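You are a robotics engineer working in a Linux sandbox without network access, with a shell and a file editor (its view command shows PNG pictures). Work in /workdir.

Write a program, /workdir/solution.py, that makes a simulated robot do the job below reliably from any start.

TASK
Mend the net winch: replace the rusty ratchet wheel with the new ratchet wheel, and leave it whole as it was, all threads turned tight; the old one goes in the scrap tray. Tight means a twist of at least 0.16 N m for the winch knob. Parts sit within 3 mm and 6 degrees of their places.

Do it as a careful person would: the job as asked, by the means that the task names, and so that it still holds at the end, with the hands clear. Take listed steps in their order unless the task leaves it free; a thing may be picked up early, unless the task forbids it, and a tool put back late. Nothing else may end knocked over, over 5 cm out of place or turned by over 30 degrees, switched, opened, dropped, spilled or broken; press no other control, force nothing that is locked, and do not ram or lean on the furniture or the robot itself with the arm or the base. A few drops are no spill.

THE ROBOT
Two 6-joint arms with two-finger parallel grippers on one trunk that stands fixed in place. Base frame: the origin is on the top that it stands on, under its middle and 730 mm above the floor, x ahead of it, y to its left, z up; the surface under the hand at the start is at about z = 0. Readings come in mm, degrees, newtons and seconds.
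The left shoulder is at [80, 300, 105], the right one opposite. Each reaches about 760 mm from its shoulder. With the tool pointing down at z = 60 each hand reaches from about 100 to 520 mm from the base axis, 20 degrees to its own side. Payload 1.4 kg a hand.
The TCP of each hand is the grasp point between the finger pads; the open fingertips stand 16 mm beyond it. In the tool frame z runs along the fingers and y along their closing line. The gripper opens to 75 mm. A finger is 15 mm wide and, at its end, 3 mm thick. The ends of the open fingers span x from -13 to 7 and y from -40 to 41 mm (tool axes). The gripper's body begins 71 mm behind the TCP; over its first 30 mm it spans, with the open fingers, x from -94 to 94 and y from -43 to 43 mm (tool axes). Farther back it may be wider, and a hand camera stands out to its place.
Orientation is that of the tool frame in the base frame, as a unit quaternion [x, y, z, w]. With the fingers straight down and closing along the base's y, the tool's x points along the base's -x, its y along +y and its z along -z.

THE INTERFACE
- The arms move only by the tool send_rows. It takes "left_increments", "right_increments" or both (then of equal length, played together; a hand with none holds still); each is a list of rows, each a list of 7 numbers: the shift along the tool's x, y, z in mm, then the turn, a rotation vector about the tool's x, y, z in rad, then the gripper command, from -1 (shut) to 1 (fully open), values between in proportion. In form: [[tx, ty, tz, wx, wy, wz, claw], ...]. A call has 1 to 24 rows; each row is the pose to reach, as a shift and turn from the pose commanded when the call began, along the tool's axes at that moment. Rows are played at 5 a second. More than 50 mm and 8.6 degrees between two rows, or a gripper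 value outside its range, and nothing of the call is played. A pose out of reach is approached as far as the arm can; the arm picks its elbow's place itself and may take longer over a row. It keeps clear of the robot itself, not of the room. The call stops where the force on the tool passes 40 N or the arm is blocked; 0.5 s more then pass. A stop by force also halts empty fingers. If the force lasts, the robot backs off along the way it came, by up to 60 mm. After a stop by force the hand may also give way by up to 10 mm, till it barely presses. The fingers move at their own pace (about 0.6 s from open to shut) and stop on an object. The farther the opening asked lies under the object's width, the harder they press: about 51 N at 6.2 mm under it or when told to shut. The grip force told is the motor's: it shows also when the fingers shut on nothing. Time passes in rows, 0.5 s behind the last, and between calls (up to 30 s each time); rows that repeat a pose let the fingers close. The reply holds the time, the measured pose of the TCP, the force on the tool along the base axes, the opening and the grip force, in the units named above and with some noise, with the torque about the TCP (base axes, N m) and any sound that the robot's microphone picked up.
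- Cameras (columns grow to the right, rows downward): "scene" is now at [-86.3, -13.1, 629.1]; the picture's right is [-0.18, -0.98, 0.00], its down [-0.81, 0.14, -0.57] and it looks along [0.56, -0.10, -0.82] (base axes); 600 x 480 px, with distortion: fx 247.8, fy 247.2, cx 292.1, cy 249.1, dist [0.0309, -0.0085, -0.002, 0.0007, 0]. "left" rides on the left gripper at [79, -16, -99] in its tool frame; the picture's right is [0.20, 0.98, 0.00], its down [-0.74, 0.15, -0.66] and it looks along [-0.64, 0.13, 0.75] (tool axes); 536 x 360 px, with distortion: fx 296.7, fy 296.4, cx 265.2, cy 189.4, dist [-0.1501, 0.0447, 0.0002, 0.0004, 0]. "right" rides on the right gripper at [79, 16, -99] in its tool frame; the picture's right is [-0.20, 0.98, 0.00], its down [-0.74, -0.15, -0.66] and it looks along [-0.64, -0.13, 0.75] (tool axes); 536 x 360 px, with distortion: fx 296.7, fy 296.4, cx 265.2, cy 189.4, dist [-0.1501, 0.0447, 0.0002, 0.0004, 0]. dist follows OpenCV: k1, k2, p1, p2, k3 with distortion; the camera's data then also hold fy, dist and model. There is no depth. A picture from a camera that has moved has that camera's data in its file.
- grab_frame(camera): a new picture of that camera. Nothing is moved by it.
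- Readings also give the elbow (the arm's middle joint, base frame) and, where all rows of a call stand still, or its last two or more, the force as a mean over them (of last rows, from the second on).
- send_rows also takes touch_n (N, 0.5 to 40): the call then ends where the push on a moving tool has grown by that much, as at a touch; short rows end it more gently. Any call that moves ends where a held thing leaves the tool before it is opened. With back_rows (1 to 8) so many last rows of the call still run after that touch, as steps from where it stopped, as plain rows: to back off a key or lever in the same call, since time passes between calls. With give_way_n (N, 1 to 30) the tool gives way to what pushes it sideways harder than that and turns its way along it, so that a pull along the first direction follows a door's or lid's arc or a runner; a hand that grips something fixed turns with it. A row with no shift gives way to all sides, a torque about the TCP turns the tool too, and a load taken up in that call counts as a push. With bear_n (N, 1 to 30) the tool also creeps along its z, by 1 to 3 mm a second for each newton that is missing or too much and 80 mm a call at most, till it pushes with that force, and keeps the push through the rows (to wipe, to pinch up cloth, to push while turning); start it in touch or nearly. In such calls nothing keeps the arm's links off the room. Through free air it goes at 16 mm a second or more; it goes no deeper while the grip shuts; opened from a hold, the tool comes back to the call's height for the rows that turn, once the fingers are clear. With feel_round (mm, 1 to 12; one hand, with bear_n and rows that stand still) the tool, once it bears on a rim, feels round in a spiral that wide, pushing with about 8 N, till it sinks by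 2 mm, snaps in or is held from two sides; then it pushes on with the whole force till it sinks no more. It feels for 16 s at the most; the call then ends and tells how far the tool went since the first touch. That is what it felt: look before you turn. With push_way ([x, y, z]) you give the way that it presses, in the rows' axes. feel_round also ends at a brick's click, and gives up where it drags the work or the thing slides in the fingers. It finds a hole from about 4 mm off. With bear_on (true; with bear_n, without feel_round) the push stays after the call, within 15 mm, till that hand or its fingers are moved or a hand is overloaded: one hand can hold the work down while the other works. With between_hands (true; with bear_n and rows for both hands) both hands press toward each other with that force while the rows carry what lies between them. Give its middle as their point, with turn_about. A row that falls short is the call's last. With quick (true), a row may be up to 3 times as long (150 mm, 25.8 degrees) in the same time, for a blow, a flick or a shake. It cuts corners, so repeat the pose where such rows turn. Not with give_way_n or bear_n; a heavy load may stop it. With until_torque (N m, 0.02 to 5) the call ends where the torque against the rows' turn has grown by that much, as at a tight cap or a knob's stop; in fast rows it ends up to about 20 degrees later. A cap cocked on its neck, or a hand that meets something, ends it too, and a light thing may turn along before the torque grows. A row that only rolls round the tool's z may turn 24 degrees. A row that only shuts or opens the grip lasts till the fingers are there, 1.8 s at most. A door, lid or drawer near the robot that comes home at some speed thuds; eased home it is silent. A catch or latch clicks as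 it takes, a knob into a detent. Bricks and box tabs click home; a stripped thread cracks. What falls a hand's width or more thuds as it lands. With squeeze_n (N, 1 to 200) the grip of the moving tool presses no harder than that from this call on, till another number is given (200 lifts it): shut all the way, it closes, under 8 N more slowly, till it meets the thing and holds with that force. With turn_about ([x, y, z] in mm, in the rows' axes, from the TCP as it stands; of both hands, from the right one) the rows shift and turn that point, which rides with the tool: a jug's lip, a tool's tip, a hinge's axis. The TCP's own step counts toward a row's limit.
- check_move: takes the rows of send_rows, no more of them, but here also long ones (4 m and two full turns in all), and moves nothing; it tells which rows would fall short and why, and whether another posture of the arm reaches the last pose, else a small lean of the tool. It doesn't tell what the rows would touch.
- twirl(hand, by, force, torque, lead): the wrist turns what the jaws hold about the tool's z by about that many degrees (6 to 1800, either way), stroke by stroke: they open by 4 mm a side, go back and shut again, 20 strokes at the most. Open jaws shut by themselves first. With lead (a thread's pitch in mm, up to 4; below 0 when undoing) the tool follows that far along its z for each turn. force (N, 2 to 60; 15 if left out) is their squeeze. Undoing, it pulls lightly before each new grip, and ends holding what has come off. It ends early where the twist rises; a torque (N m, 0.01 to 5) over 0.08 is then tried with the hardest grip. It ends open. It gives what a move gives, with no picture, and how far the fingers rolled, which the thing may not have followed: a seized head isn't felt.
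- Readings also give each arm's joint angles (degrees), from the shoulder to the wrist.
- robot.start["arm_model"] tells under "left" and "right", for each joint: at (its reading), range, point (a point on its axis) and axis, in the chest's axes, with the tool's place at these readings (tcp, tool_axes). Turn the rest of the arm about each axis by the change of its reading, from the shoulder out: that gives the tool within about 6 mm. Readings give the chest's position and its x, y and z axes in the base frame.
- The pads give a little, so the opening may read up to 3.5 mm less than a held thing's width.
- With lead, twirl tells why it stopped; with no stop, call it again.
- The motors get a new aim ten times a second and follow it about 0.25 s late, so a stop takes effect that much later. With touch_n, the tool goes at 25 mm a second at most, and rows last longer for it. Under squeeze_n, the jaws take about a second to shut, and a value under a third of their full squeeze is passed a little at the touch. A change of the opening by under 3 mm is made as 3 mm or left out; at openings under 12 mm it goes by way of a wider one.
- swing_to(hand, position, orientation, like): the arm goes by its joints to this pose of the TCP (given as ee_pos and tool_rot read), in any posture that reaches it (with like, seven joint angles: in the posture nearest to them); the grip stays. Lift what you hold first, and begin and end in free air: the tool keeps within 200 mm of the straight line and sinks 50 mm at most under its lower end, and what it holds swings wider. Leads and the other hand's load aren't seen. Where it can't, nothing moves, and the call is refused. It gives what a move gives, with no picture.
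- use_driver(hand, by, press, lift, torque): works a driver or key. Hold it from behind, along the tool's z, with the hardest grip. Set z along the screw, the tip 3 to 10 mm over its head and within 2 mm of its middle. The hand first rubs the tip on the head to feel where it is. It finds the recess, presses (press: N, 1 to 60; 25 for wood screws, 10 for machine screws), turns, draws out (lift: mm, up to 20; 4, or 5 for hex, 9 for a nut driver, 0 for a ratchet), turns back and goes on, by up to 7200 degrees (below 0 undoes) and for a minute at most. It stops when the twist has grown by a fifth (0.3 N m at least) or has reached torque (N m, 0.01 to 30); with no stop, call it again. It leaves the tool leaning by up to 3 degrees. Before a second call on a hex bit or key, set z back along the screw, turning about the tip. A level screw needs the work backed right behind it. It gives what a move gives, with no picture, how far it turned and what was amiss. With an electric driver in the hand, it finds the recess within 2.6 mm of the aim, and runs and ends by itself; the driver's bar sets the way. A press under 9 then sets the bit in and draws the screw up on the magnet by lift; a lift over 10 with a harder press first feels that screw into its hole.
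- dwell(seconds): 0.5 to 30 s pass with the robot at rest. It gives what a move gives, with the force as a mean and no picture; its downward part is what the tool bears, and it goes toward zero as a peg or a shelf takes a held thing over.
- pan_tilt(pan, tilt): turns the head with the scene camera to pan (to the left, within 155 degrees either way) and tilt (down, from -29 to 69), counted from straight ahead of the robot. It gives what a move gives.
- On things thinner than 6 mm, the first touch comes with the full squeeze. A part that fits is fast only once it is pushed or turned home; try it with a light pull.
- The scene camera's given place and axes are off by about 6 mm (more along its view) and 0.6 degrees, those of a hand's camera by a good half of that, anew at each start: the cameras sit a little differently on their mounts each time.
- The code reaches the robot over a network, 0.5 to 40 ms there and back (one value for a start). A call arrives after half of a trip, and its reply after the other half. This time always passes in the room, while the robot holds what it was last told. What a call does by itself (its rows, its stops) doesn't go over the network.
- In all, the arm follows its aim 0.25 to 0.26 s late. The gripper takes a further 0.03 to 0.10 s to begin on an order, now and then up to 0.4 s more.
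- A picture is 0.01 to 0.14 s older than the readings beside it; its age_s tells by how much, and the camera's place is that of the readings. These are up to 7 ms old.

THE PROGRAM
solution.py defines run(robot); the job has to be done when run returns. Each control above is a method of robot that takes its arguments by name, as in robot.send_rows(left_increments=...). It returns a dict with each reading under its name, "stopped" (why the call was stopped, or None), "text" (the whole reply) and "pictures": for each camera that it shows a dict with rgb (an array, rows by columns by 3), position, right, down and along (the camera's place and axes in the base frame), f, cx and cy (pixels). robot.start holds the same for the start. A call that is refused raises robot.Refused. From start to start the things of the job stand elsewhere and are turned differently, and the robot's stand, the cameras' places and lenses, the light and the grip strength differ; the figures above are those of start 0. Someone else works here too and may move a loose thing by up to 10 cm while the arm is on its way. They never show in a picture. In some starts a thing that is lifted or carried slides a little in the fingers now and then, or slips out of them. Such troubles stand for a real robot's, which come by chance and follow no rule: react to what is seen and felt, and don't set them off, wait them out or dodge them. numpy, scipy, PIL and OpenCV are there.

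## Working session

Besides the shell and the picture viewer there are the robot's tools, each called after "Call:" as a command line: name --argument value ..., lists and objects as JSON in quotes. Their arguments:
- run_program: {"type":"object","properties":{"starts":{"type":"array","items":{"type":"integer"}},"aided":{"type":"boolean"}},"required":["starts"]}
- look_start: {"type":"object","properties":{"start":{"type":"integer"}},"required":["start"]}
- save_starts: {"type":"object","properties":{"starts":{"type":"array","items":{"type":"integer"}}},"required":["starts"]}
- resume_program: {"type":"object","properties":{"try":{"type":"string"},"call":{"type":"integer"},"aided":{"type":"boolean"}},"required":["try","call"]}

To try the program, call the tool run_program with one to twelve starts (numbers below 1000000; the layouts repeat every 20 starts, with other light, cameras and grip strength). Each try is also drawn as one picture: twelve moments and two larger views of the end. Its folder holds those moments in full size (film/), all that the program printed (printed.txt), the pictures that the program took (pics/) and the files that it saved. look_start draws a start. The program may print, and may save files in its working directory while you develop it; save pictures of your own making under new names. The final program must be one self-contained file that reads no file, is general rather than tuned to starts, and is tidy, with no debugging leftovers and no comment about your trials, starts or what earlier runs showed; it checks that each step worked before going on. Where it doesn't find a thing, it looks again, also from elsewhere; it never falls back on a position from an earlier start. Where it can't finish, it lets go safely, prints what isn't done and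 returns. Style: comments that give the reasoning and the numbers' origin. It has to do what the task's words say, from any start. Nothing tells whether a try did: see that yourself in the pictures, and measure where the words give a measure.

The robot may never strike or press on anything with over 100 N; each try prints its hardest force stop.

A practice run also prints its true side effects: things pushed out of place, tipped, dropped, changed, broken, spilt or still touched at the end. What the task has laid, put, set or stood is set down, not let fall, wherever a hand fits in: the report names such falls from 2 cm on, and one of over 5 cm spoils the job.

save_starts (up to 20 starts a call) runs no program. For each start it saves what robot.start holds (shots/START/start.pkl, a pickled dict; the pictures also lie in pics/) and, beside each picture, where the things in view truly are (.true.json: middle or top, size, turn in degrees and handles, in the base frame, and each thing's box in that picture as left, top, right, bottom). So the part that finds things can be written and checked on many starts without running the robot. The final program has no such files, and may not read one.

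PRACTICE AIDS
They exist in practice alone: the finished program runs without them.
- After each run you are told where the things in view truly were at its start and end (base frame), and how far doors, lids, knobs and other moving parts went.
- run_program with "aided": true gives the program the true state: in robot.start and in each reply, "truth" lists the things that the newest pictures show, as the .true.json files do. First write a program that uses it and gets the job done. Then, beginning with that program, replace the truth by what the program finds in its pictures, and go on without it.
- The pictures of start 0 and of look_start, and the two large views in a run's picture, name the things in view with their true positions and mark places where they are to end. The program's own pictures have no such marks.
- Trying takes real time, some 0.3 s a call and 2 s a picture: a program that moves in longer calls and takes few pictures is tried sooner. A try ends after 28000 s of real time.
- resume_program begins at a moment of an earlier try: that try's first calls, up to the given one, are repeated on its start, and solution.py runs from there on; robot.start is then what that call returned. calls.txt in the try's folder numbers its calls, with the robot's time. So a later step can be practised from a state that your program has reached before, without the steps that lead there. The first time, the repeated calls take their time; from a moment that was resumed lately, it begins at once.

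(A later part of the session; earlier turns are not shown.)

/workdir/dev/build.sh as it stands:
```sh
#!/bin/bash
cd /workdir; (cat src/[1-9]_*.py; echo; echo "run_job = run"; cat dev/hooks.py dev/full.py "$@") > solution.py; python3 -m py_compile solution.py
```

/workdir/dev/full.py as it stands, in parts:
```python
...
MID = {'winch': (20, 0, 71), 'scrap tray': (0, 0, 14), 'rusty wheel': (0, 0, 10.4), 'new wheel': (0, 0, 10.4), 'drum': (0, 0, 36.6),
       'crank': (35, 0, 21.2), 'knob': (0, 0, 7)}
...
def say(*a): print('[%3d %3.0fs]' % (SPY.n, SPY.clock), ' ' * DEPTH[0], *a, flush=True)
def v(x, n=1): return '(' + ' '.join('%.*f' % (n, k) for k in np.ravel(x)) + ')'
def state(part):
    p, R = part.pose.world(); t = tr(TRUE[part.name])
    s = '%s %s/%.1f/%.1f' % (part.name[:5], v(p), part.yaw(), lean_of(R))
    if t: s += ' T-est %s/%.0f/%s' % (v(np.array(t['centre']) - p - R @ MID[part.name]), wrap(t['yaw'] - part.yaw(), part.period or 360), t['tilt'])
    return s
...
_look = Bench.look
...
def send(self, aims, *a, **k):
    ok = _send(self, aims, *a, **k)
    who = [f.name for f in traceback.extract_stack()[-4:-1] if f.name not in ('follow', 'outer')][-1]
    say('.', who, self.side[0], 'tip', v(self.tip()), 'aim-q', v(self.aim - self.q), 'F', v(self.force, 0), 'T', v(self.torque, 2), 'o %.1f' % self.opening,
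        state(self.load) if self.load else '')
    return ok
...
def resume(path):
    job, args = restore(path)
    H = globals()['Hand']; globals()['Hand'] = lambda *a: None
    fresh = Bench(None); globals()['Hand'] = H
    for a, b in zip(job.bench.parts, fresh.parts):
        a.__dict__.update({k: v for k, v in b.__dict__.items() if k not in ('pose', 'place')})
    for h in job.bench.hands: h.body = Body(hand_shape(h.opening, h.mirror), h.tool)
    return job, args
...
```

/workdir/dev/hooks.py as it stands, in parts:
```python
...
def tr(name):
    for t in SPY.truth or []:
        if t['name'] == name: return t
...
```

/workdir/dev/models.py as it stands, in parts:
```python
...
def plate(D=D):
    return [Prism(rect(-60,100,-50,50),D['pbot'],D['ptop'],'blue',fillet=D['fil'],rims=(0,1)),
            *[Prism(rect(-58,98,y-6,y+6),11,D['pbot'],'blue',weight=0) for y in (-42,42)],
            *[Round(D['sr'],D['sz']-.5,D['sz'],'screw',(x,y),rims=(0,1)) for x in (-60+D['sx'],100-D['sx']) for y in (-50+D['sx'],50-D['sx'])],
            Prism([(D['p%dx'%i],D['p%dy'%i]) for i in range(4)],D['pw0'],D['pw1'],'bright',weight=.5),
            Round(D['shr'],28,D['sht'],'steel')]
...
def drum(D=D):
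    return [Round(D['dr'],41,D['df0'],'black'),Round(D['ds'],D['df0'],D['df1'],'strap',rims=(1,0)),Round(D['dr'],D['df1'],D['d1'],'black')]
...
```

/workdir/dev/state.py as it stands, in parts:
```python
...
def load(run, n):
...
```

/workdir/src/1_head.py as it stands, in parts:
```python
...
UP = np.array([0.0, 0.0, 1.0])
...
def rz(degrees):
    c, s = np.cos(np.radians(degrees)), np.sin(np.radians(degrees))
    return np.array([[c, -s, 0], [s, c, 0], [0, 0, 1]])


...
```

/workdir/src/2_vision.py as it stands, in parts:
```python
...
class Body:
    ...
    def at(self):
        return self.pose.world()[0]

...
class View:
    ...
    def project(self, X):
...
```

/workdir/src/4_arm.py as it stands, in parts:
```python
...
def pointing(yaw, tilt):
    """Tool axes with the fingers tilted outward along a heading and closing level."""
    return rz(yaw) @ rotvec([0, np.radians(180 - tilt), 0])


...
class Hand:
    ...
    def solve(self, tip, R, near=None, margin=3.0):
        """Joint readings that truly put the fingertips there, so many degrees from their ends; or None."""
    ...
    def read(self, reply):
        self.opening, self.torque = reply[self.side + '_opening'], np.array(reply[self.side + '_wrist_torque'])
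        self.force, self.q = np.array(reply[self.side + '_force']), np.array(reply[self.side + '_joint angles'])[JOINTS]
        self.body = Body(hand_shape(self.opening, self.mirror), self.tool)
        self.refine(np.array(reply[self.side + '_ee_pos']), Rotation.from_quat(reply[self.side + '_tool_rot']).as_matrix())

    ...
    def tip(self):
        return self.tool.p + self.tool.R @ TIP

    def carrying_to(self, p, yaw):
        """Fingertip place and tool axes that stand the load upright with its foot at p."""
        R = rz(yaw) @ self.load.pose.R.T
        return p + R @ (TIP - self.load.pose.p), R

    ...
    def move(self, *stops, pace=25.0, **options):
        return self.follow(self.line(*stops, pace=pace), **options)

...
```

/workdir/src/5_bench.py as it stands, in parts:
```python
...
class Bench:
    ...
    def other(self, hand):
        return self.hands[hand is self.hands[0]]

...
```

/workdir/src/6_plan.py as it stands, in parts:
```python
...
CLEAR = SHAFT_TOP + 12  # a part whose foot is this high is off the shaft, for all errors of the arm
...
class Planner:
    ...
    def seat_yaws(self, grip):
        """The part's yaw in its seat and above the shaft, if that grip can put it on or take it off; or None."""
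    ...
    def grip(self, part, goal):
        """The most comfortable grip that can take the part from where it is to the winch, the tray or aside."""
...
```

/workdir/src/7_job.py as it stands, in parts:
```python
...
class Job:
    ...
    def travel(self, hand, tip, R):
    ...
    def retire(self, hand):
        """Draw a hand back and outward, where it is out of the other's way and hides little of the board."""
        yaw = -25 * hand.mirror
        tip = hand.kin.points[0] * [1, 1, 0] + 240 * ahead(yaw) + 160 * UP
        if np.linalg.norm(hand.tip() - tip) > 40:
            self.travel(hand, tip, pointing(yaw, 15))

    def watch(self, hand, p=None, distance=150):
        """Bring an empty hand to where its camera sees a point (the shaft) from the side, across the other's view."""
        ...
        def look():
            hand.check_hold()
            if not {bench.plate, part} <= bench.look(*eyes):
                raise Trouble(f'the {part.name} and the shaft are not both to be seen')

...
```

```bash
cd /workdir; cat dev/hooks.py; echo ------; cat dev/mock.py; echo ------; cat dev/state.py; echo -----; cat dev/brief.sh dev/cut.sh dev/r.py; ls runs | tail -30; nproc
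```

```text
# ---------------- development hooks ----------------
import pickle, time, os, sys, traceback, copy
np.set_printoptions(suppress=True, linewidth=220, precision=2)
exec(open('/workdir/dev/drawing.py').read())
import builtins
TRACE = sys.stdout if 'WD' in globals() else open('trace.txt', 'w')
def print(*a, flush=True):
    builtins.print(*a, file=TRACE, flush=True)
    if TRACE is not sys.stdout and str(a[0]).startswith(('Trying', 'Stopped', 'Not done', 'The ', 'real time', 'Traceback')): builtins.print(*a)
def pack(r, name):
    out = {k: v for k, v in r.items() if k != 'pictures' and (k != 'text' or name == 'check_move')}
    if name in ('grab_frame', 'start'):
        out['pictures'] = {c: {**p, 'rgb': cv2.imencode('.png', p['rgb'])[1]} for c, p in r.get('pictures', {}).items()}
    return out
class Spy:
    def __init__(s, robot):
        s._r, s.start, s.Refused, s.log, s.n, s.truth = robot, robot.start, robot.Refused, [], 0, robot.start.get('truth')
        s.clock=0; s.log.append((0, 'start', {}, pack(robot.start, 'start')))
    def __getattr__(s, name):
        if name.startswith('__'): raise AttributeError(name)
        def call(**kw):
            r = getattr(s._r, name)(**kw); s.n += 1
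            s.clock=r.get('clock',s.clock)
            if r.get('truth'): s.truth = r['truth']
            s.log.append((s.n, name, kw, pack(r, name)))
            if r.get('stopped'): print('   [%d] STOP' % s.n, r['stopped'])
            for k, v in r.items():
                if name != 'check_move' and k not in BASEKEYS and 'mean force' not in k and 'allow a turn' not in k: print('   [%d] NOTE' % s.n, k, ':', v)
            return r
        return call
BASEKEYS = set('stopped text taken truth pictures clock'.split()) | {s + k for s in ('left_', 'right_') for k in ('ee_pos', 'tool_rot', 'force', 'wrist_torque', 'opening', 'grip_force', 'joint angles', 'elbow')} | {'chest position', 'chest axes', 'head pan, tilt'}
def tr(name):
    for t in SPY.truth or []:
        if t['name'] == name: return t
def trs(*names):
    return ' '.join('%s:%s/%s/%s' % (n.split()[-1 if n[0] in 'ws' else 0], t['centre'], t['yaw'], t['tilt']) for n in names for t in [tr(n)] if t)
def snap(tag, view, sets, **kw):
    cv2.imwrite('dbg_%04d_%s.jpg' % (SPY.n, tag), draw(view, sets, 2, crop=False, flip=view.w < 590, **kw))
def checkpoint(job, tag):
    with open('ck_%s.pkl' % tag, 'wb') as f:
        p = pickle.Pickler(f); p.persistent_id = lambda o: 'robot' if isinstance(o, Spy) else ('cls:' + o.__name__ if isinstance(o, type) and o.__name__ in globals() and globals()[o.__name__] is o and o.__module__ == Hand.__module__ else None)
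        p.dump((SPY.n, job))
    print('CHECKPOINT', tag, 'call', SPY.n)
def restore(path):
    with open(path, 'rb') as f:
        u = pickle.Unpickler(f); u.persistent_load = lambda i: SPY if i == 'robot' else globals()[i[4:]]
        SPY.n, job = u.load()
    return job
def run(robot):
    global SPY
    SPY = Spy(robot); t0 = time.time()
    try:
        main(SPY)
    except Exception:
        print(traceback.format_exc())
    finally:
        pickle.dump(SPY.log, open('log.pkl', 'wb')); print('real time %.0f s, cpu %.0f s, calls %d' % (time.time() - t0, time.process_time(), SPY.n))
------
# kinematic dry run: ideal arms with joint friction, no pictures
exec(open('/workdir/dev/lib.py').read())
import traceback
class Mock:
    class Refused(Exception): pass
    def __init__(s,st):
        s.start=st; s.kin={k:Kinematics(st,k) for k in ('left','right')}; s.t=0; s.n=0; s.pics=0
        s.q={k:np.array(st[k+'_joint angles'])[JOINTS] for k in s.kin}; s.aim=None; s.open={k:75. for k in s.kin}; s.worst=(99,)
    def send_rows(s,quick=False,**kw):
        s.n+=1; s.t+=0.5
        for k in s.kin:
            rows=kw.get(k+'_increments')
            if rows is None: continue
            h=s.job.bench.hands[k=='right']; kin=s.kin[k]; p0,R0,_=kin.forward(h.aim); aim=h.aim; lp,lR=p0,R0
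            assert 1<=len(rows)<=24
            room=Room(s.job.bench,h,[p for p in (s.job.bench.known()) if p in s.ignore()])
            for r in rows:
                p,R=p0+R0@r[:3],R0@rotvec(r[3:6]); m=3 if quick else 1
                assert np.linalg.norm(p-lp)<=50*m and np.degrees(np.linalg.norm(logrot(lR.T@R)))<=8.6*m,'row too long'
                lp,lR=p,R; aim=kin.inverse(p,R,aim)[0]; a=aim-h.strain(s.q[k],0*UP)+h.sag
                s.q[k]=np.clip(s.q[k],a-FRICTION,a+FRICTION); s.t+=0.2
                o=37.5*(r[6]+1); s.open[k]=max(o,s.part.width)
                c=room.clearance(s.q[k]); s.worst=min(s.worst,(round(float(c),1),s.n,k,s.part.name,''.join(f.name[:6]+'>' for f in traceback.extract_stack()[-7:-2])))
        out={'stopped':None}
        for k,kin in s.kin.items():
            p,R,_=kin.forward(s.q[k]); q=np.zeros(7); q[JOINTS]=s.q[k]
            out.update({k+'_ee_pos':p,k+'_tool_rot':Rotation.from_matrix(R).as_quat(),k+'_joint angles':q,k+'_opening':s.open[k],k+'_force':[0,0,0],k+'_wrist_torque':[0,0,0]})
        return out
    def ignore(s):
        names={f.name for f in traceback.extract_stack()}; B=s.job.bench
        if 'travel' in names: return []
        return B.riding(s.part.pose)+(B.riding(B.plate.pose) if names&{'take_off','put_on'} or s.part.place=='winch' else [])
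    def check_move(s,**kw):
        (k,rows),=kw.items(); h=s.job.bench.hands[k[0]=='r']; p0,R0,_=h.kin.forward(h.aim)
        for r in rows:
            c=p0+R0@r[:3]+R0@rotvec(r[3:6])@[86,16*h.mirror,-104]
            if h.distance(c)<85 and c[2]<160: return {'text':'short'}
        return {'text':'every row is in reach'}
def layout(s):
    T={}
    for c in ('left','right','scene'): T.update({t['name']:t for t in json.load(open(f'/workdir/shots/{s}/pics/000_{c}.true.json'))['things']})
    if 'scrap tray' not in T: T['scrap tray']=dict(centre=T['winch scrap']['top'],yaw=T['winch scrap']['yaw'])
    return {k:(np.array(T[n]['centre'],float),T[m]['yaw']) for k,n,m in (('plate','winch knob','winch plate'),('tray','scrap tray','scrap tray'),('new','new ratchet wheel','new ratchet wheel'),('board','winch repair board','winch repair board'))}
def dry(s,L,verbose=False):
    st=pickle.load(open(f'/workdir/shots/{s}/start.pkl','rb')); rb=Mock(st); job=rb.job=Job(rb); B=job.bench; notes=[]
    def survey():
        B.board.pose.p,B.board.pose.R=L['board'][0]*[1,1,0],rz(L['board'][1]+90)
        for p in (B.old,B.drum,B.crank,B.knob): B.seat(p)
        for k in ('plate','tray','new'): B.stand(getattr(B,k),*L[k])
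    def look(*hands,seek=None):
        for h in hands: h.looks+=1; rb.pics+=1
        if len(hands)==2: notes.append('eyes%.0f'%abs(wrap(heading(hands[0].tool.R[:,1])-heading(hands[1].tool.R[:,1]))))
        return set(B.known())
    B.survey,B.look=survey,look
    lower=job.lower
    def low(hand,p,yaw): hand.move(hand.carrying_to(p,yaw),pace=7,free=False); return p[2]
    job.lower=low; job.tighten=lambda g: True
    carry=job.carry
    def c(part,goal):
        rb.part=part; t=rb.t; carry(part,goal); g=job.grip
        notes.append('| %s>%s %s t%d %s %.0fs'%(part.name[:4],goal[0],g.hand.side[0].upper(),g.tilt,part.at()[:2].round().astype(int) if goal=='aside' else '',rb.t-t))
    job.achieve=c; t0=time.time(); rb.part=B.knob
    try: job.work(list(range(7))); [job.retire(h) for h in B.hands]; res='ok'
    except Trouble as e:
        res='FAIL '+str(e)
        if verbose: traceback.print_exc()
    last=None; out=[]
    for n in notes:
        if n!=last: out.append(n)
        last=n
    print(s,res,'%.0fs %d calls %d pics cpu %.0f'%(rb.t,rb.n,rb.pics,time.time()-t0),rb.worst,'\n    ',' '.join(out),flush=True)
    return res=='ok'
if __name__=='__main__':
    for s in map(int,sys.argv[1:] or range(20)): dry(s,layout(s),len(sys.argv)>1)
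------
# loads the present code; load(run, n) gives (bench, hands, seek) as before the look at call n+1
import sys, os, glob, pickle, cv2, builtins
for f in sorted(glob.glob(os.environ.get('SRC', '/workdir/src') + '/[1-9]_*.py')): exec(compile(open(f).read(), f, 'exec'))
WD = '/tmp'; run_job = run
for f in ('/workdir/dev/hooks.py', '/workdir/dev/full.py'): exec(compile(open(f).read(), f, 'exec'))
LOGS = {}
def unpack(r):
    r = dict(r); r['pictures'] = {c: {**p, 'rgb': cv2.imdecode(p['rgb'], 1)} for c, p in r.get('pictures', {}).items()}
    return r
class Played:
    class Refused(Exception): pass
    def __init__(s, log): s.log, s.start = log, unpack(log[0][3])
    def check_move(s, **kw): SPY.n -= 1; return {'text': 'every row is in reach'}
    def grab_frame(s, camera):
        e = next(e for e in s.log if e[0] > SPY.n and e[1] == 'grab_frame' and e[2]['camera'] == camera)
        return unpack(e[3])
def load(run, n):
    global SPY
    if run not in LOGS: LOGS.clear(); LOGS[run] = pickle.load(open(f'/workdir/runs/{run}/log.pkl', 'rb'))
    SPY = Spy(Played(LOGS[run]))
    bench, hands, seek = restore(f'/workdir/looks/{run}/ck_look_{n:03d}.pkl')
    SPY.truth = [e[3]['truth'] for e in LOGS[run] if e[0] <= n + 1 and e[3].get('truth')][-1]
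    H = globals()['Hand']; globals()['Hand'] = lambda *a: None
    fresh = Bench(None); globals()['Hand'] = H
    for a, b in zip(bench.parts, fresh.parts):
        a.__dict__.update({k: v for k, v in b.__dict__.items() if k not in ('pose', 'place')})
    for h in bench.hands: h.body = Body(hand_shape(h.opening, h.mirror), h.tool)
    return bench, hands, seek
-----
#!/bin/bash
for r in "$@"; do f=runs/$r/trace.txt; [ -f $f ] || f=runs/$r/printed.txt; echo "=== $r"; grep -E 'STOP|NOTE|Trying|Stopped|Not done|Traceback|Error|~|SPOT False|find |square_up|raise_load|sink' $f | cut -c1-${W:-190} | head -${N:-14}; done
#!/bin/bash
f=/workdir/runs/$1/trace.txt; [ -f $f ] || f=/workdir/runs/$1/printed.txt
awk -v a=$2 -v b=$3 '{ if (match($0,/^\[ *[0-9]+/)) { n=substr($0,2,RLENGTH-1)+0 } if (n>=a && n<=b) print }' $f | grep -vE 'CHECKPOINT|retire|get_bear' | sed -E 's/ +/ /g; s/ cpu.*//' | ( [ -n "$AIM" ] && cat || sed -E 's/aim-q \([^)]*\) //' ) | cut -c1-${4:-190}
def main(robot):
    job, (grip, half) = resume('/workdir/runs/015_start0/ck_242_tighten.pkl')
    hand, knob = grip.hand, grip.part
    job.tighten(grip, half)
    say(trs('winch knob', 'winch crank', 'strap drum', 'new ratchet wheel', 'winch plate'))
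    yaw = round(job.fingers_yaw(grip)) - 2
    # back off and forth again, then on beyond
    for step in [-4] * 9 + [4] * 9 + [1.5] * 24:
        hand.follow(job.turning(grip, yaw, yaw - step, knob.at()[2], step=5), free=False)
        yaw -= step
        say('yaw', yaw, '%.1f' % job.fingers_yaw(grip), trs('winch knob', 'winch crank', 'winch plate'))
    job.let_go(hand)
003_start0
004_start0
005_start0
006_start0
007_start0
008_start0
009_start0
010_start9
011_start0
012_start0
013_start0
014_start0
015_start0
016_start0
017_start1
017_start2
017_start3
017_start4
018_start10
018_start11
018_start12
018_start13
018_start14
018_start15
018_start18
018_start19
018_start5
018_start6
018_start7
018_start8
2
```

```bash
cd /workdir; for r in runs/018_* runs/017_*; do grep -H -E 'NOTE|STOP' $r/printed.txt | cut -c1-420; done; echo; grep -n "out of reach" -r runs/0*/printed.txt | cut -c1-300 | head -20
```

```text
runs/018_start14/printed.txt:   [151] NOTE right hand out of reach, approached as far as the arm can : row 1 (row 1: the arm would meet the other arm; short by 7.0 mm and 0.0 degrees)
runs/018_start15/printed.txt:   [67] STOP stopped in row 9 (left hand): the held thing left the tool; the commanded pose is now the measured one
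runs/018_start15/printed.txt:   [67] NOTE stopped in row 9 (left hand) : the held thing left the tool; the commanded pose is now the measured one
runs/017_start3/printed.txt:   [98] NOTE right hand out of reach, approached as far as the arm can : row 6 (row 6: the arm would meet the robot's body; short by 2.0 mm and 5.0 degrees)

runs/003_start0/printed.txt:5:dict_keys(['stopped', 'text', 'clock', 'left_ee_pos', 'left_tool_rot', 'left_force', 'left_wrist_torque', 'left_opening', 'left_grip_force', 'left_joint angles', 'left_elbow', 'right_ee_pos', 'right_tool_rot', 'right_force', 'right_wrist_torque', 'right_opening', 'right
runs/003_start0/printed.txt:22:right hand out of reach, approached as far as the arm can: row 1 (row 1: joint 4 at its end (1 is at the shoulder); short by 6.0 mm and 0.0 degrees)
runs/005_start0/printed.txt:9:   NOTE right hand out of reach, approached as far as the arm can : row 1 (row 1: the arm would meet the robot's body; short by 4.0 mm and 2.0 degrees)
runs/017_start3/printed.txt:187:   [98] NOTE right hand out of reach, approached as far as the arm can : row 6 (row 6: the arm would meet the robot's body; short by 2.0 mm and 5.0 degrees)
runs/018_start14/printed.txt:270:   [151] NOTE right hand out of reach, approached as far as the arm can : row 1 (row 1: the arm would meet the other arm; short by 7.0 mm and 0.0 degrees)
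```

```bash
cd /workdir; grep -n "slide_home" runs/018_start7/printed.txt | grep -v CHECK; n=$(grep "slide_home Grip(left drum\|slide_home Grip(right drum" runs/018_start7/printed.txt | head -1 | sed -E 's/^\[ *([0-9]+).*/\1/'); dev/cut.sh 018_start7 $((n-12)) $((n+8)) 230
```

```text
211:[112 178s]     slide_home Grip(right new wheel off 270 tilt 27) 187.4 187.4
286:[158 222s]     slide_home Grip(left drum off 24 tilt 36) -82.9 -82.9
[146 211s] . travel l tip (295.2 44.7 175.7) F (2 -1 -2) T (0.13 0.12 0.06) o 54.9 drum (290.4 52.6 151.1)/-83.2/0.2 T-est (-14.4 -2.7 -1.7)/-1/0
[146 211s] watch right
[146 211s] travel right (210.0 -72.2 150.0) .
[148 214s] . travel r tip (206.9 -70.5 150.6) F (1 1 2) T (-0.04 0.03 0.07) o 74.9 
[150 214s] LOOK l d(2.3 -0.2 0.4) r(-0.2 -0.4 0.1) r d(-1.6 -0.7 -0.1) r(-0.1 0.2 -0.0) drum:0.67 crank:0.40 winch:0.52 new w:0.39
[150 214s] drum (293.0 52.9 151.5)/-83.2/1.1 T-est (-14.5 -4.3 -1.1)/-1/1
[150 214s] winch (292.6 53.0 -0.0)/-82.7/0.0 T-est (-15.2 -4.2 0.0)/-0/0
[151 217s] . move l tip (297.9 42.6 146.3) F (1 0 -2) T (0.16 0.02 0.01) o 54.9 drum (293.1 50.9 121.8)/-82.7/0.7 T-est (-14.0 -4.4 -0.4)/-1/0
[153 217s] LOOK l d(0.7 0.2 0.3) r(-0.0 -0.0 0.3) r d(0.8 0.4 -0.0) r(-0.0 -0.2 -0.2) drum:0.69 crank:0.36 winch:0.54 new w:0.36
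[153 217s] drum (293.7 51.1 122.1)/-82.4/0.7 T-est (-14.6 -4.5 -0.7)/-2/0
[153 217s] winch (292.4 52.9 -0.0)/-82.7/0.0 T-est (-15.0 -4.1 0.0)/-0/0
[154 218s] . nudge l tip (298.6 43.3 144.5) F (-0 0 -2) T (0.09 0.04 0.03) o 54.9 drum (293.8 51.7 120.0)/-82.7/0.4 T-est (-14.6 -4.9 0.4)/-1/0
[155 219s] . nudge l tip (297.7 44.2 142.3) F (0 -0 -3) T (0.01 -0.05 0.01) o 54.9 drum (292.8 52.8 117.8)/-82.7/0.1 T-est (-14.9 -4.8 0.6)/-1/0
[156 220s] . nudge l tip (297.0 44.9 141.7) F (-0 0 -3) T (0.10 -0.09 0.01) o 54.9 drum (291.8 53.5 117.3)/-82.4/0.5 T-est (-15.1 -5.5 0.1)/-2/1
[157 221s] . nudge l tip (297.1 44.4 141.9) F (0 1 -3) T (0.17 0.07 0.02) o 54.9 drum (292.0 53.0 117.5)/-82.4/0.4 T-est (-15.2 -5.0 -0.1)/-2/1
[158 222s] . move l tip (297.9 43.8 136.6) F (4 -1 1) T (0.11 0.07 0.05) o 54.9 drum (293.2 52.2 112.1)/-83.0/0.4 T-est (-15.0 -5.5 -0.7)/-1/0
[158 222s] slide_home Grip(left drum off 24 tilt 36) -82.9 -82.9
[159 224s] . move l tip (299.6 43.0 120.0) F (-8 10 16) T (0.10 0.03 0.04) o 53.8 drum (295.8 50.5 95.0)/-83.1/3.7 T-est (-16.2 -5.1 2.5)/4/9
[160 224s] LOOK l d(-0.4 -1.5 2.0) r(-0.4 -0.3 -0.2) winch:0.64 new w:0.41 drum:0.41 crank:0.30
[160 224s] winch (292.6 53.1 -0.0)/-82.6/0.0 T-est (-15.2 -4.2 0.0)/-0/0
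[160 224s] drum (293.4 51.7 98.3)/-82.8/3.0 T-est (-16.2 -2.9 -0.9)/4/9
[161 226s] . move l tip (299.6 42.5 98.4) F (-1 2 2) T (-0.01 0.01 0.00) o 53.8 drum (294.7 50.7 73.7)/-81.8/2.1 T-est (-15.9 -2.8 -2.2)/5/2
[161 226s] lower left (292.6 53.1 41.0) -82.4
[162 228s] . move l tip (299.3 43.0 67.1) F (-4 4 5) T (-0.06 0.09 0.06) o 53.6 drum (294.1 51.6 42.6)/-82.2/1.0 T-est (-15.9 -3.3 -1.2)/5/1
[162 228s] let_go left
[163 229s] . relax l tip (299.5 43.9 66.9) F (-1 -1 0) T (-0.02 -0.01 0.03) o 74.6 
[164 230s] . move l tip (276.9 81.1 108.9) F (-2 -1 -3) T (0.00 -0.06 0.05) o 74.6 
[165 230s] LOOK l d(-0.2 -1.4 -0.1) r(-0.2 -0.1 -0.2) winch:0.53 new w:0.49 drum:0.66 crank:0.30
[165 230s] winch (292.6 53.7 -0.0)/-82.6/0.0 T-est (-15.1 -4.9 0.0)/-0/0
[165 230s] crank (293.1 53.7 95.4)/-81.4/0.1 T-est (-11.3 -4.1 0.3)/5/0
[165 230s] achieve knob winch
[165 230s] carry knob winch
[165 230s] take knob winch
[165 230s] approach knob winch
[166 230s] travel right (277.4 -401.4 160.0) .
```

```bash
cd /workdir; for r in runs/018_start{5,6,8,11,12,13,14,15,18} runs/017_start{2,3,4}; do echo $r; grep -A1 -E "slide_home Grip\((left|right) drum" $r/printed.txt | tail -1 | sed -E 's/ +/ /g; s/aim-q \([^)]*\) //' | cut -c1-220;  done
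```

```text
runs/018_start5
[138 216s] . move l tip (282.0 2.2 92.4) F (-0 -1 -2) T (0.12 0.09 0.07) o 53.6 drum (273.7 5.7 65.8)/-37.3/0.5 T-est (10.4 -3.0 0.6)/-2/0
runs/018_start6
[146 215s] . move l tip (371.2 -9.3 96.8) F (-0 -1 -2) T (0.09 0.16 0.02) o 53.6 drum (363.2 -2.8 69.5)/-51.7/0.8 T-est (-9.9 6.4 -0.1)/-0/1
runs/018_start8
[157 237s] . move l tip (365.9 -29.7 84.1) F (8 -4 -3) T (0.13 -0.14 0.03) o 54.7 drum (369.1 -19.5 57.7)/-133.4/0.7 T-est (7.6 8.8 -1.3)/-1/1
runs/018_start11
[146 218s] . move l tip (349.6 2.0 90.2) F (1 0 -2) T (0.07 0.04 -0.06) o 54.7 drum (347.5 9.6 64.0)/-98.0/0.4 T-est (-19.4 -0.8 0.4)/0/0
runs/018_start12
[159 222s] . move l tip (226.7 -19.1 90.3) F (-0 -1 -1) T (0.11 0.02 -0.02) o 54.9 drum (224.6 -10.2 64.1)/-101.7/0.4 T-est (2.6 2.0 0.3)/1/0
runs/018_start13
[145 214s] . move l tip (348.4 72.8 90.7) F (-0 -0 -1) T (0.13 0.11 0.02) o 54.8 drum (340.8 78.4 64.3)/-61.1/0.6 T-est (-2.6 -5.8 0.1)/-1/0
runs/018_start14
[146 215s] . move r tip (313.5 -137.8 85.0) F (-1 -4 -7) T (0.12 0.07 0.08) o 53.9 drum (305.0 -129.9 62.3)/-55.2/0.6 T-est (-7.3 4.1 0.1)/1/1
runs/018_start15
[195 270s] . move l tip (324.5 -139.3 94.6) F (-0 0 -1) T (0.06 -0.02 -0.01) o 54.7 drum (321.1 -130.5 67.8)/-93.1/0.3 T-est (0.8 -2.3 1.6)/0/1
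runs/018_start18
[152 231s] . move l tip (393.6 38.4 92.8) F (-8 2 -7) T (0.08 -0.12 0.07) o 54.2 drum (396.6 49.4 66.3)/-142.8/0.4 T-est (-11.4 -12.6 0.1)/-4/1
runs/017_start2
[148 223s] . move l tip (350.8 60.1 89.0) F (-0 -1 -1) T (0.13 0.07 -0.06) o 55.1 drum (346.7 66.6 63.2)/-82.7/0.2 T-est (-7.6 -10.6 0.2)/-1/0
runs/017_start3
[158 228s] . move l tip (326.1 46.7 89.4) F (0 0 -2) T (0.09 0.07 0.02) o 55.1 drum (320.4 53.8 64.0)/-74.7/0.8 T-est (0.7 -1.3 0.4)/-3/1
runs/017_start4
[151 215s] . move l tip (322.8 61.1 89.3) F (-0 0 -2) T (0.12 0.10 0.06) o 54.6 drum (314.0 65.0 63.1)/-47.3/0.4 T-est (-6.7 9.8 0.3)/0/0
```

```bash
cd /workdir; for r in runs/018_start{5,6,7,8,11,12,13,14,15,18} runs/017_start{2,3,4}; do echo $r; awk '/thread_on Grip\((left|right) drum/{f=1} f&&/\. (move|nudge)/{print} /slide_home Grip\((left|right) drum/{f=0}' $r/printed.txt | grep -v nudge | tail -n +2 | sed -E 's/ +/ /g; s/aim-q \([^)]*\) //' | cut -c1-220;  done; grep -l "spiral" runs/0*/printed.txt
```

```text
runs/018_start5
[133 211s] . move l tip (283.2 2.1 145.7) F (2 -7 -2) T (0.16 0.04 -0.02) o 53.6 drum (275.1 5.4 118.9)/-37.1/0.7 T-est (9.2 -2.8 -0.5)/-2/0
[137 214s] . move l tip (282.8 2.5 135.1) F (1 -2 -2) T (0.14 0.06 -0.01) o 53.6 drum (274.5 6.1 108.5)/-37.0/0.3 T-est (9.6 -3.2 -0.1)/-2/0
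runs/018_start6
[140 210s] . move l tip (374.3 -8.6 146.8) F (4 -5 -2) T (0.11 0.09 0.07) o 53.6 drum (366.3 -2.1 119.5)/-51.3/0.6 T-est (-11.0 5.8 -0.1)/-1/0
[145 213s] . move l tip (371.6 -9.8 138.9) F (1 -1 -2) T (0.12 0.15 0.00) o 53.6 drum (363.4 -3.1 111.7)/-51.7/0.4 T-est (-9.3 6.9 -0.3)/-0/0
runs/018_start7
[158 222s] . move l tip (297.9 43.8 136.6) F (4 -1 1) T (0.11 0.07 0.05) o 54.9 drum (293.2 52.2 112.1)/-83.0/0.4 T-est (-15.0 -5.5 -0.7)/-1/0
runs/018_start8
[150 231s] . move l tip (368.0 -30.9 139.8) F (8 -5 -1) T (0.19 -0.05 0.09) o 54.7 drum (371.2 -21.0 113.3)/-133.1/0.3 T-est (6.6 9.1 -1.9)/0/1
[156 235s] . move l tip (368.8 -28.7 132.9) F (7 -4 -0) T (0.10 -0.08 -0.04) o 54.7 drum (372.1 -18.6 106.6)/-133.2/0.4 T-est (5.8 7.8 -1.2)/-1/1
runs/018_start11
[145 216s] . move l tip (350.1 1.9 135.3) F (6 -4 -2) T (0.06 0.03 -0.07) o 54.7 drum (348.1 9.6 109.2)/-98.2/0.2 T-est (-19.9 -0.6 -0.8)/0/1
runs/018_start12
[151 215s] . move l tip (228.2 -20.2 146.2) F (3 -5 -1) T (0.17 0.07 0.01) o 54.9 drum (226.1 -11.3 120.1)/-101.8/0.3 T-est (2.0 2.2 -1.7)/1/1
[158 220s] . move l tip (226.8 -19.7 137.8) F (2 -4 -1) T (0.13 0.08 0.02) o 54.9 drum (224.6 -10.7 111.7)/-101.7/0.0 T-est (2.4 2.7 -0.3)/1/1
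runs/018_start13
[138 208s] . move l tip (349.5 74.7 148.3) F (3 -4 -2) T (0.15 0.11 0.08) o 54.8 drum (342.0 80.4 121.8)/-61.5/0.5 T-est (-2.8 -5.6 -0.4)/-1/0
[144 212s] . move l tip (348.5 73.0 133.4) F (2 -0 -2) T (0.07 0.11 -0.06) o 54.8 drum (340.7 78.7 107.1)/-61.0/0.4 T-est (-2.8 -5.9 -0.7)/-1/0
runs/018_start14
[139 208s] . move r tip (317.0 -133.2 141.5) F (3 5 -1) T (-0.02 0.14 0.02) o 53.9 drum (306.2 -129.7 118.7)/-28.3/0.7 T-est (-9.0 5.1 -1.3)/2/1
[145 213s] . move r tip (317.6 -133.0 132.0) F (-0 -0 -2) T (-0.08 0.15 0.09) o 53.9 drum (306.8 -129.8 109.1)/-28.1/0.2 T-est (-8.7 3.9 0.3)/1/1
runs/018_start15
[187 262s] . move l tip (325.6 -140.4 140.3) F (4 -7 -2) T (0.19 0.00 0.11) o 54.7 drum (322.3 -131.4 113.6)/-93.3/0.4 T-est (-2.4 -3.3 -1.2)/0/1
[194 268s] . move l tip (326.2 -139.9 137.8) F (4 -9 1) T (0.14 0.04 0.06) o 54.7 drum (323.0 -131.2 111.0)/-93.3/0.3 T-est (-0.8 -2.8 0.4)/0/1
runs/018_start18
[151 229s] . move l tip (401.0 37.7 136.0) F (6 -4 -2) T (0.16 -0.08 0.05) o 54.2 drum (399.1 49.0 109.6)/-118.6/0.1 T-est (-13.1 -13.0 -1.2)/-4/1
runs/017_start2
[143 218s] . move l tip (351.2 59.2 146.0) F (4 -4 -2) T (0.14 0.06 0.10) o 55.1 drum (347.2 65.9 120.1)/-83.3/0.3 T-est (-9.0 -10.8 -0.7)/-1/0
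[147 221s] . move l tip (350.7 59.4 137.2) F (0 -0 -1) T (0.10 0.08 -0.07) o 55.1 drum (346.6 65.9 111.4)/-83.0/0.2 T-est (-7.5 -11.0 0.0)/-1/0
runs/017_start3
[148 220s] . move l tip (328.2 46.9 146.7) F (3 -4 -2) T (0.13 0.09 0.04) o 55.1 drum (322.6 54.1 121.3)/-74.8/0.4 T-est (0.5 0.7 -2.9)/-3/1
[155 226s] . move l tip (327.2 46.9 138.5) F (4 -3 0) T (0.11 0.10 0.05) o 55.1 drum (321.8 54.1 113.0)/-74.9/0.6 T-est (1.5 -0.3 -0.6)/-3/0
runs/017_start4
[143 207s] . move l tip (324.0 60.0 146.6) F (3 -4 -2) T (0.10 0.14 -0.04) o 54.6 drum (315.1 64.0 120.4)/-47.1/0.3 T-est (-7.1 9.9 0.0)/0/0
[150 213s] . move l tip (324.4 63.0 135.0) F (3 -3 -1) T (0.11 0.08 0.07) o 54.6 drum (315.4 67.0 108.8)/-46.8/0.1 T-est (-8.4 8.0 -0.4)/-0/0
```

```bash
cd /workdir; ls runs/018_start11/ck_*put_on*; cat > dev/x1.py <<'EOF'
def main(robot):
    job, (grip,) = resume(sorted(__import__('glob').glob('/workdir/runs/018_start11/ck_*_put_on.pkl'))[1])
    bench, hand, part = job.bench, grip.hand, grip.part
    yaw = job.planner.seat_yaws(grip)[1]
    pose = lambda z, aside=0.0: hand.carrying_to(bench.plate.at() + z * UP + aside, yaw)
    job.travel(hand, *pose(CLEAR + 4)); other = bench.other(hand); job.watch(other); bench.look(hand, other)
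    def rel():
        d, p = tr('strap drum'), tr('winch plate')
        s = np.array(p['centre']) - rz(p['yaw']) @ MID['winch']
        say('REL', v(np.array(d['centre']) - rz(d['yaw']) @ MID['drum'] - s), d['tilt'])
    for aside in (np.array([2.5, 0, 0]), np.array([0, -4.0, 0]), np.array([-7.5, 0, 0])):
        hand.move(pose(138, aside), pace=8); bench.look(hand, other)
        for z in np.arange(132, 84, -5):
            hand.move(pose(z, aside), pace=4, free=False); rel()
            if part.at()[2] > z + 8: break
        hand.move(pose(138, aside), pace=8, free=False)
    job.retire(other)
    # desync and resync of the free hand
    for h in (other,):
        def probe():
            for d in ([60, 0, -40], [0, 0, 0]):
                q = h.solve(t0 + d, R0); h.send([q, q, q])
        t0, R0 = h.tip(), h.tool.R
        probe()
        q = h.solve(t0 + [-130, 0, -30], pointing(-25 * h.mirror, 0), margin=0)
        say('goal', q)
        if q is not None:
            h.send(list(np.linspace(h.q, q, 6)[1:]))
        last = SPY.log[-1][3]
        probe()
        last = SPY.log[-1][3]
        r = robot.swing_to(hand=h.side, position=last[h.side + '_ee_pos'], orientation=last[h.side + '_tool_rot'], like=last[h.side + '_joint angles'])
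        say(r['text'][:600].replace('\n', ' | '))
        h.aim = h.q.copy(); h.read(r)
        say('after swing', v(h.aim - h.q))
        probe()
EOF
dev/build.sh dev/x1.py
```

```text
runs/018_start11/ck_101_put_on.pkl
runs/018_start11/ck_133_put_on.pkl
runs/018_start11/ck_235_put_on.pkl
```

Call:
resume_program --try "018_start11" --call 133 --aided true

```text
start 11: the program ran to its end; ended at 255 s after 48 calls; force stops 0; side effects: winch drum is still touched; picture: runs/019_start11/film.png
truly, at the start (base frame, mm): winch plate middle [324.0, -11.0, 71.0], turned -98.0 degrees; new ratchet wheel middle [312.0, -258.0, 21.0], turned 79.0 degrees; strap drum middle [327.0, 9.0, 77.0], turned -98.0 degrees; winch crank middle [322.0, -26.0, 117.0], turned -98.0 degrees; winch knob middle [327.0, 9.0, 122.0], turned -98.0 degrees; rusty ratchet wheel middle [327.0, 9.0, 45.0], turned -98.0 degrees; winch scrap top [302.0, 226.0, 15.0], turned -94.0 degrees; scrap tray middle [302.0, 226.0, 25.0], turned -94.0 degrees; blue lead middle [383.0, 520.0, 3.0]; blue plug middle [213.0, 504.0, 7.0], turned 90.0 degrees; winch repair board middle [334.0, -22.0, 5.0], turned -94.0 degrees; yellow lead middle [383.0, 580.0, 3.0]; blue plug middle [213.0, 536.0, 7.0], turned 90.0 degrees; yellow plug middle [213.0, 564.0, 7.0], turned 90.0 degrees; winch leaflet middle [627.0, 23.0, 133.0], turned -89.0 degrees; red lead middle [383.0, 640.0, 3.0]
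truly, at the end (base frame, mm): winch plate middle [324.0, -11.0, 71.0], turned -98.0 degrees; new ratchet wheel middle [328.0, 9.0, 45.0], turned 172.0 degrees; strap drum middle [318.0, 11.0, 175.0], turned -98.0 degrees; winch crank middle [314.0, -25.0, 214.0], turned -98.0 degrees; winch knob middle [219.0, 3.0, 18.0], turned 139.0 degrees; rusty ratchet wheel middle [311.0, 222.0, 25.0], turned -106.0 degrees; winch scrap top [302.0, 226.0, 15.0], turned -94.0 degrees; winch repair board middle [334.0, -23.0, 5.0], turned -94.0 degrees; scrap tray middle [302.0, 226.0, 25.0], turned -94.0 degrees; winch leaflet middle [627.0, 23.0, 133.0], turned -89.0 degrees
Traceback (most recent call last):
  File "solution.py", line 1909, in run
    main(SPY)
    ~~~~^^^^^
  File "solution.py", line 2024, in main
    probe()
    ~~~~~^^
  File "solution.py", line 2016, in probe
    q = h.solve(t0 + d, R0); h.send([q, q, q])
                             ~~~~~~^^^^^^^^^^^
  File "solution.py", line 1975, in send
    ok = _send(self, aims, *a, **k)
  File "solution.py", line 748, in send
    reply = self.robot.send_rows(**self.rows(steps[first:first + 24]), **options)
  File "solution.py", line 1878, in call
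    r = getattr(s._r, name)(**kw); s.n += 1
Refused: row 4 steps farther than a row can; nothing moved

real time 122 s, cpu 2 s, calls 180
```

```bash
cd /workdir; grep -E "REL|\. move|LOOK|NOTE|STOP|\. probe|Trace" runs/019_start11/trace.txt | sed -E 's/ +/ /g; s/aim-q \([^)]*\) //; s/drum \(/(/; s/T-est.*//' | paste -sd' ' | sed -E 's/ \[ ?[0-9]+ [0-9]+s\] REL/ REL/g; s/\[/\n[/g' | cut -c1-170
```

```text
[139 210s] LOOK l d(0.5 -0.8 -1.9) r(0.1 0.1 0.4) r d(-0.7 0.7 0.9) r(-0.0 0.1 -0.2) drum:0.63 crank:0.41 winch:0.60 new w:0.40 cpu 0.2 
[140 211s] . move l tip (353.7 0.6 166.6) F (0 -0 -2) T (0.11 0.06 0.06) o 54.7 (351.8 8.1 140.3)/-97.9/0.8  
[142 211s] LOOK l d(-0.0 -0.5 0.8) r(-0.2 -0.1 0.3) r d(0.2 0.1 -0.4) r(-0.0 -0.1 -0.2) drum:0.64 crank:0.40 winch:0.57 new w:0.41 cpu 0.2 
[143 212s] . move l tip (353.0 0.9 162.1) F (-1 -1 -1) T (0.10 0.05 0.02) o 54.7 (351.2 8.4 135.9)/-98.1/0.7  REL (2.2 -1.8 135.4) 0 
[144 214s] . move l tip (352.8 1.6 155.9) F (1 -1 -2) T (0.13 0.02 0.06) o 54.7 (350.9 9.2 129.7)/-98.1/0.4  REL (2.2 -0.8 129.4) 0 
[145 215s] . move l tip (352.0 2.4 149.5) F (0 -0 -2) T (0.12 0.01 0.00) o 54.7 (349.8 10.0 123.4)/-98.0/0.1  REL (1.2 -0.8 123.4) 1 
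[146 216s] . move l tip (352.9 3.0 144.2) F (1 -1 -2) T (0.12 0.01 -0.01) o 54.7 (350.7 10.8 118.0)/-97.8/0.1  REL (2.2 0.2 117.4) 1 
[147 217s] . move l tip (352.9 2.9 139.3) F (0 -1 -2) T (0.06 0.03 0.01) o 54.7 (350.7 10.7 113.1)/-97.8/0.1  REL (2.2 0.2 112.4) 1 
[148 218s] . move l tip (350.6 2.2 133.1) F (1 -1 -2) T (0.06 -0.02 -0.05) o 54.7 (348.2 10.0 107.0)/-97.7/0.5  REL (1.2 0.2 106.4) 1 
[149 219s] . move l tip (351.5 3.2 130.5) F (0 -0 -2) T (0.08 0.03 0.05) o 54.7 (349.1 11.0 104.4)/-97.7/0.4  REL (1.2 0.2 104.4) 1 
[150 220s] . move l tip (351.4 3.1 125.7) F (-2 0 -1) T (0.03 0.07 0.03) o 54.7 (349.0 11.0 99.6)/-97.9/0.5  REL (1.2 0.2 99.4) 1 
[151 222s] . move l tip (351.4 3.3 121.4) F (1 -1 -2) T (0.11 0.12 0.03) o 54.7 (349.1 11.1 95.3)/-97.8/0.4  REL (1.2 0.2 94.4) 1 
[152 223s] . move l tip (351.2 3.0 115.9) F (0 0 -2) T (0.12 0.11 -0.02) o 54.7 (349.0 10.7 89.8)/-97.9/0.3  REL (1.2 0.2 90.4) 1 
[153 225s] . move l tip (350.4 4.2 164.1) F (-5 2 -9) T (-0.12 -0.07 -0.03) o 54.7 (348.1 12.0 138.0)/-98.0/0.3  
[154 226s] . move l tip (347.7 -0.3 164.6) F (-3 4 -8) T (0.08 0.03 -0.06) o 54.7 (345.5 7.4 138.5)/-97.9/0.3  
[156 226s] LOOK l d(0.6 0.4 0.4) r(-0.0 -0.1 0.3) r d(-0.0 -0.1 -0.1) r(-0.0 -0.0 -0.0) drum:0.64 crank:0.41 winch:0.63 new w:0.41 cpu 0.2 
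[157 228s] . move l tip (350.0 -1.8 163.6) F (1 1 -1) T (0.09 0.06 0.00) o 54.7 (348.0 5.9 137.5)/-98.1/0.6  REL (1.2 -3.8 137.4) 0 
[158 229s] . move l tip (349.7 -1.3 157.3) F (-1 1 -2) T (0.07 0.04 -0.09) o 54.7 (347.6 6.4 131.2)/-97.9/0.3  REL (0.2 -3.8 131.4) 0 
[159 230s] . move l tip (350.9 -2.6 152.5) F (1 1 -2) T (0.06 0.05 -0.06) o 54.7 (348.9 5.0 126.4)/-97.9/0.5  REL (2.2 -4.8 126.4) 0 
[160 232s] . move l tip (350.2 -2.1 144.7) F (-0 1 -5) T (0.04 0.03 -0.04) o 54.7 (348.1 5.6 118.6)/-97.9/0.3  REL (1.2 -3.8 118.4) 0 
[161 233s] . move l tip (350.7 -2.8 142.1) F (0 -0 -2) T (0.10 0.07 -0.03) o 54.7 (348.6 4.9 116.0)/-97.8/0.5  REL (1.2 -4.8 115.4) 0 
[162 234s] . move l tip (352.5 -4.3 140.4) F (2 -1 2) T (0.22 0.09 0.10) o 54.7 (350.7 3.1 114.2)/-97.8/1.1  REL (3.2 -5.8 113.4) 0 
[163 236s] . move l tip (353.1 -5.4 140.3) F (3 -1 5) T (0.37 0.16 0.09) o 54.7 (351.5 1.8 114.1)/-97.9/1.6  REL (4.2 -6.8 113.4) 1 
[164 237s] . move l tip (349.6 -1.5 165.4) F (-4 4 -9) T (-0.02 -0.14 0.04) o 54.7 (347.6 6.3 139.4)/-98.2/0.2  
[165 238s] . move l tip (343.5 2.2 166.2) F (5 -4 0) T (0.05 0.05 -0.06) o 54.7 (341.4 9.9 140.2)/-98.1/0.2  
[167 238s] LOOK l d(0.4 -0.1 -0.4) r(-0.1 -0.0 0.2) r d(-0.1 -0.0 0.2) r(0.0 0.0 0.0) drum:0.65 crank:0.39 winch:0.63 new w:0.41 cpu 0.2 
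[168 240s] . move l tip (343.3 1.9 159.3) F (6 -3 -0) T (0.14 -0.03 0.00) o 54.7 (341.2 9.7 133.1)/-98.0/0.3  REL (-5.8 0.2 132.4) 1 
[169 241s] . move l tip (343.2 2.2 154.3) F (5 -4 -1) T (0.13 -0.02 0.04) o 54.7 (341.0 10.0 128.1)/-98.1/0.3  REL (-5.8 0.2 127.4) 1 
[170 242s] . move l tip (343.4 2.2 149.5) F (5 -3 -2) T (0.15 -0.02 0.01) o 54.7 (341.2 10.0 123.3)/-98.1/0.3  REL (-5.8 0.2 122.4) 1 
[171 243s] . move l tip (343.4 2.3 145.2) F (5 -4 -2) T (0.14 -0.03 0.02) o 54.7 (341.2 10.1 119.0)/-97.9/0.4  REL (-5.8 0.2 118.4) 1 
[172 244s] . move l tip (343.1 1.8 140.8) F (5 -4 -2) T (0.15 0.00 0.04) o 54.7 (341.1 9.5 114.6)/-98.1/0.2  REL (-5.8 0.2 113.4) 1 
[173 245s] . move l tip (344.3 0.7 140.4) F (4 -2 0) T (0.18 -0.05 0.02) o 54.7 (342.6 8.1 114.1)/-98.2/0.9  REL (-4.8 -0.8 113.4) 0 
[174 247s] . move l tip (346.6 -3.2 139.7) F (2 -1 4) T (0.23 0.07 -0.01) o 54.7 (345.1 3.8 113.2)/-98.2/2.1  REL (-2.8 -4.8 113.4) 2 
[175 248s] . move l tip (340.9 3.6 164.6) F (-4 4 -10) T (-0.07 -0.09 -0.07) o 54.7 (338.9 11.2 138.3)/-98.0/0.2  
[178 252s] . probe r tip (332.1 -401.7 123.7) F (-1 -1 1) T (0.04 0.04 0.04) o 74.4  
[179 254s] . probe r tip (276.8 -401.8 158.9) F (0 0 -1) T (-0.07 -0.03 -0.02) o 74.4  Traceback (most recent call last):
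```

```bash
cd /workdir; ls runs/018_start7/*.jpg | sed 's/.*dbg_//' | tr '\n' ' '; ls runs/018_start7/pics | head -5; cat dev/m.py
```

```text
0006_look0.jpg 0009_look0.jpg 0011_look0.jpg 0022_look0.jpg 0031_look0.jpg 0040_look0.jpg 0046_look0.jpg 0052_look0.jpg 0055_look0.jpg 0057_look0.jpg 0061_look0.jpg 0067_look0.jpg 0070_look0.jpg 0072_look0.jpg 0076_look0.jpg 0079_look0.jpg 0084_look0.jpg 0090_look0.jpg 0093_look0.jpg 0097_look0.jpg 0099_look0.jpg 0108_look0.jpg 0108_look1.jpg 0111_look0.jpg 0111_look1.jpg 0114_look0.jpg 0119_look0.jpg 0125_look0.jpg 0127_look0.jpg 0133_look0.jpg 0137_look0.jpg 0139_look0.jpg 0150_look0.jpg 0150_look1.jpg 0153_look0.jpg 0153_look1.jpg 0160_look0.jpg 0165_look0.jpg 0171_look0.jpg 0173_look0.jpg 0183_look0.jpg 0183_look1.jpg 0186_look0.jpg 0186_look1.jpg 0196_look0.jpg 0202_look0.jpg 0209_look0.jpg 0216_look0.jpg 0219_look0.jpg 0222_look0.jpg 0227_look0.jpg 0229_look0.jpg 0235_look0.jpg 0238_look0.jpg 0240_look0.jpg 0275_look0.jpg 0278_look0.jpg 000_left.json
000_left.png
000_right.json
000_right.png
000_scene.json
import sys,cv2,numpy as np
# m.py cols scale files...
cols,scale=int(sys.argv[1]),float(sys.argv[2]); ims=[]
for f in sys.argv[3:]:
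    im=cv2.imread(f)
    if f.endswith(('left.png','right.png')): im=im[::-1,::-1].copy()
    im=cv2.resize(im,(int(536*scale),int(360*scale)),interpolation=cv2.INTER_AREA if im.shape[1]>536*scale else cv2.INTER_CUBIC)
    cv2.putText(im,f.split('/')[-1],(5,15),cv2.FONT_HERSHEY_SIMPLEX,0.5,(0,255,255),1); ims.append(im)
while len(ims)%cols: ims.append(np.zeros_like(ims[0]))
cv2.imwrite('/workdir/pics/m.png',np.vstack([np.hstack(ims[i:i+cols]) for i in range(0,len(ims),cols)]))
```

```bash
cd /workdir; cat > dev/x2.py <<'EOF'
exec(open('/workdir/dev/state.py').read())
snap = lambda *a, **k: None
import glob
tiles = []
for run in ('018_start7', '018_start11', '018_start13', '018_start5'):
    cks = sorted(int(f[-7:-4]) for f in glob.glob(f'/workdir/looks/{run}/ck_look_*.pkl'))
    for n in cks:
        bench, hands, seek = load(run, n)
        if bench.drum.place == 'loose' and bench.old.place == 'winch' and seek is bench.old:
            last = n
    bench, hands, seek = load(run, last)
    _look(bench, *hands, seek=seek)
    view = LAST[0].view
    c = view.project(bench.plate.at() + 115 * UP).astype(int)
    im = view.pic['rgb']; im = cv2.copyMakeBorder(im, 100, 100, 100, 100, cv2.BORDER_CONSTANT)
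    t = im[c[1] + 100 - 80:c[1] + 100 + 80, c[0] + 100 - 60:c[0] + 100 + 60]
    t = cv2.resize(t, None, fx=3, fy=3, interpolation=cv2.INTER_CUBIC)
    for z in (131, 124, 115):
        u = (view.project(bench.plate.at() + z * UP) - c + [60, 80]) * 3
        cv2.circle(t, tuple(u.astype(int)), 2, (255, 0, 0), -1)
    tiles.append(t[::-1, ::-1, ::-1])
cv2.imwrite('/workdir/pics/m.png', np.hstack(tiles))
EOF
python3 dev/x2.py 2>&1 | tail -5
```

```text
(no output)
```

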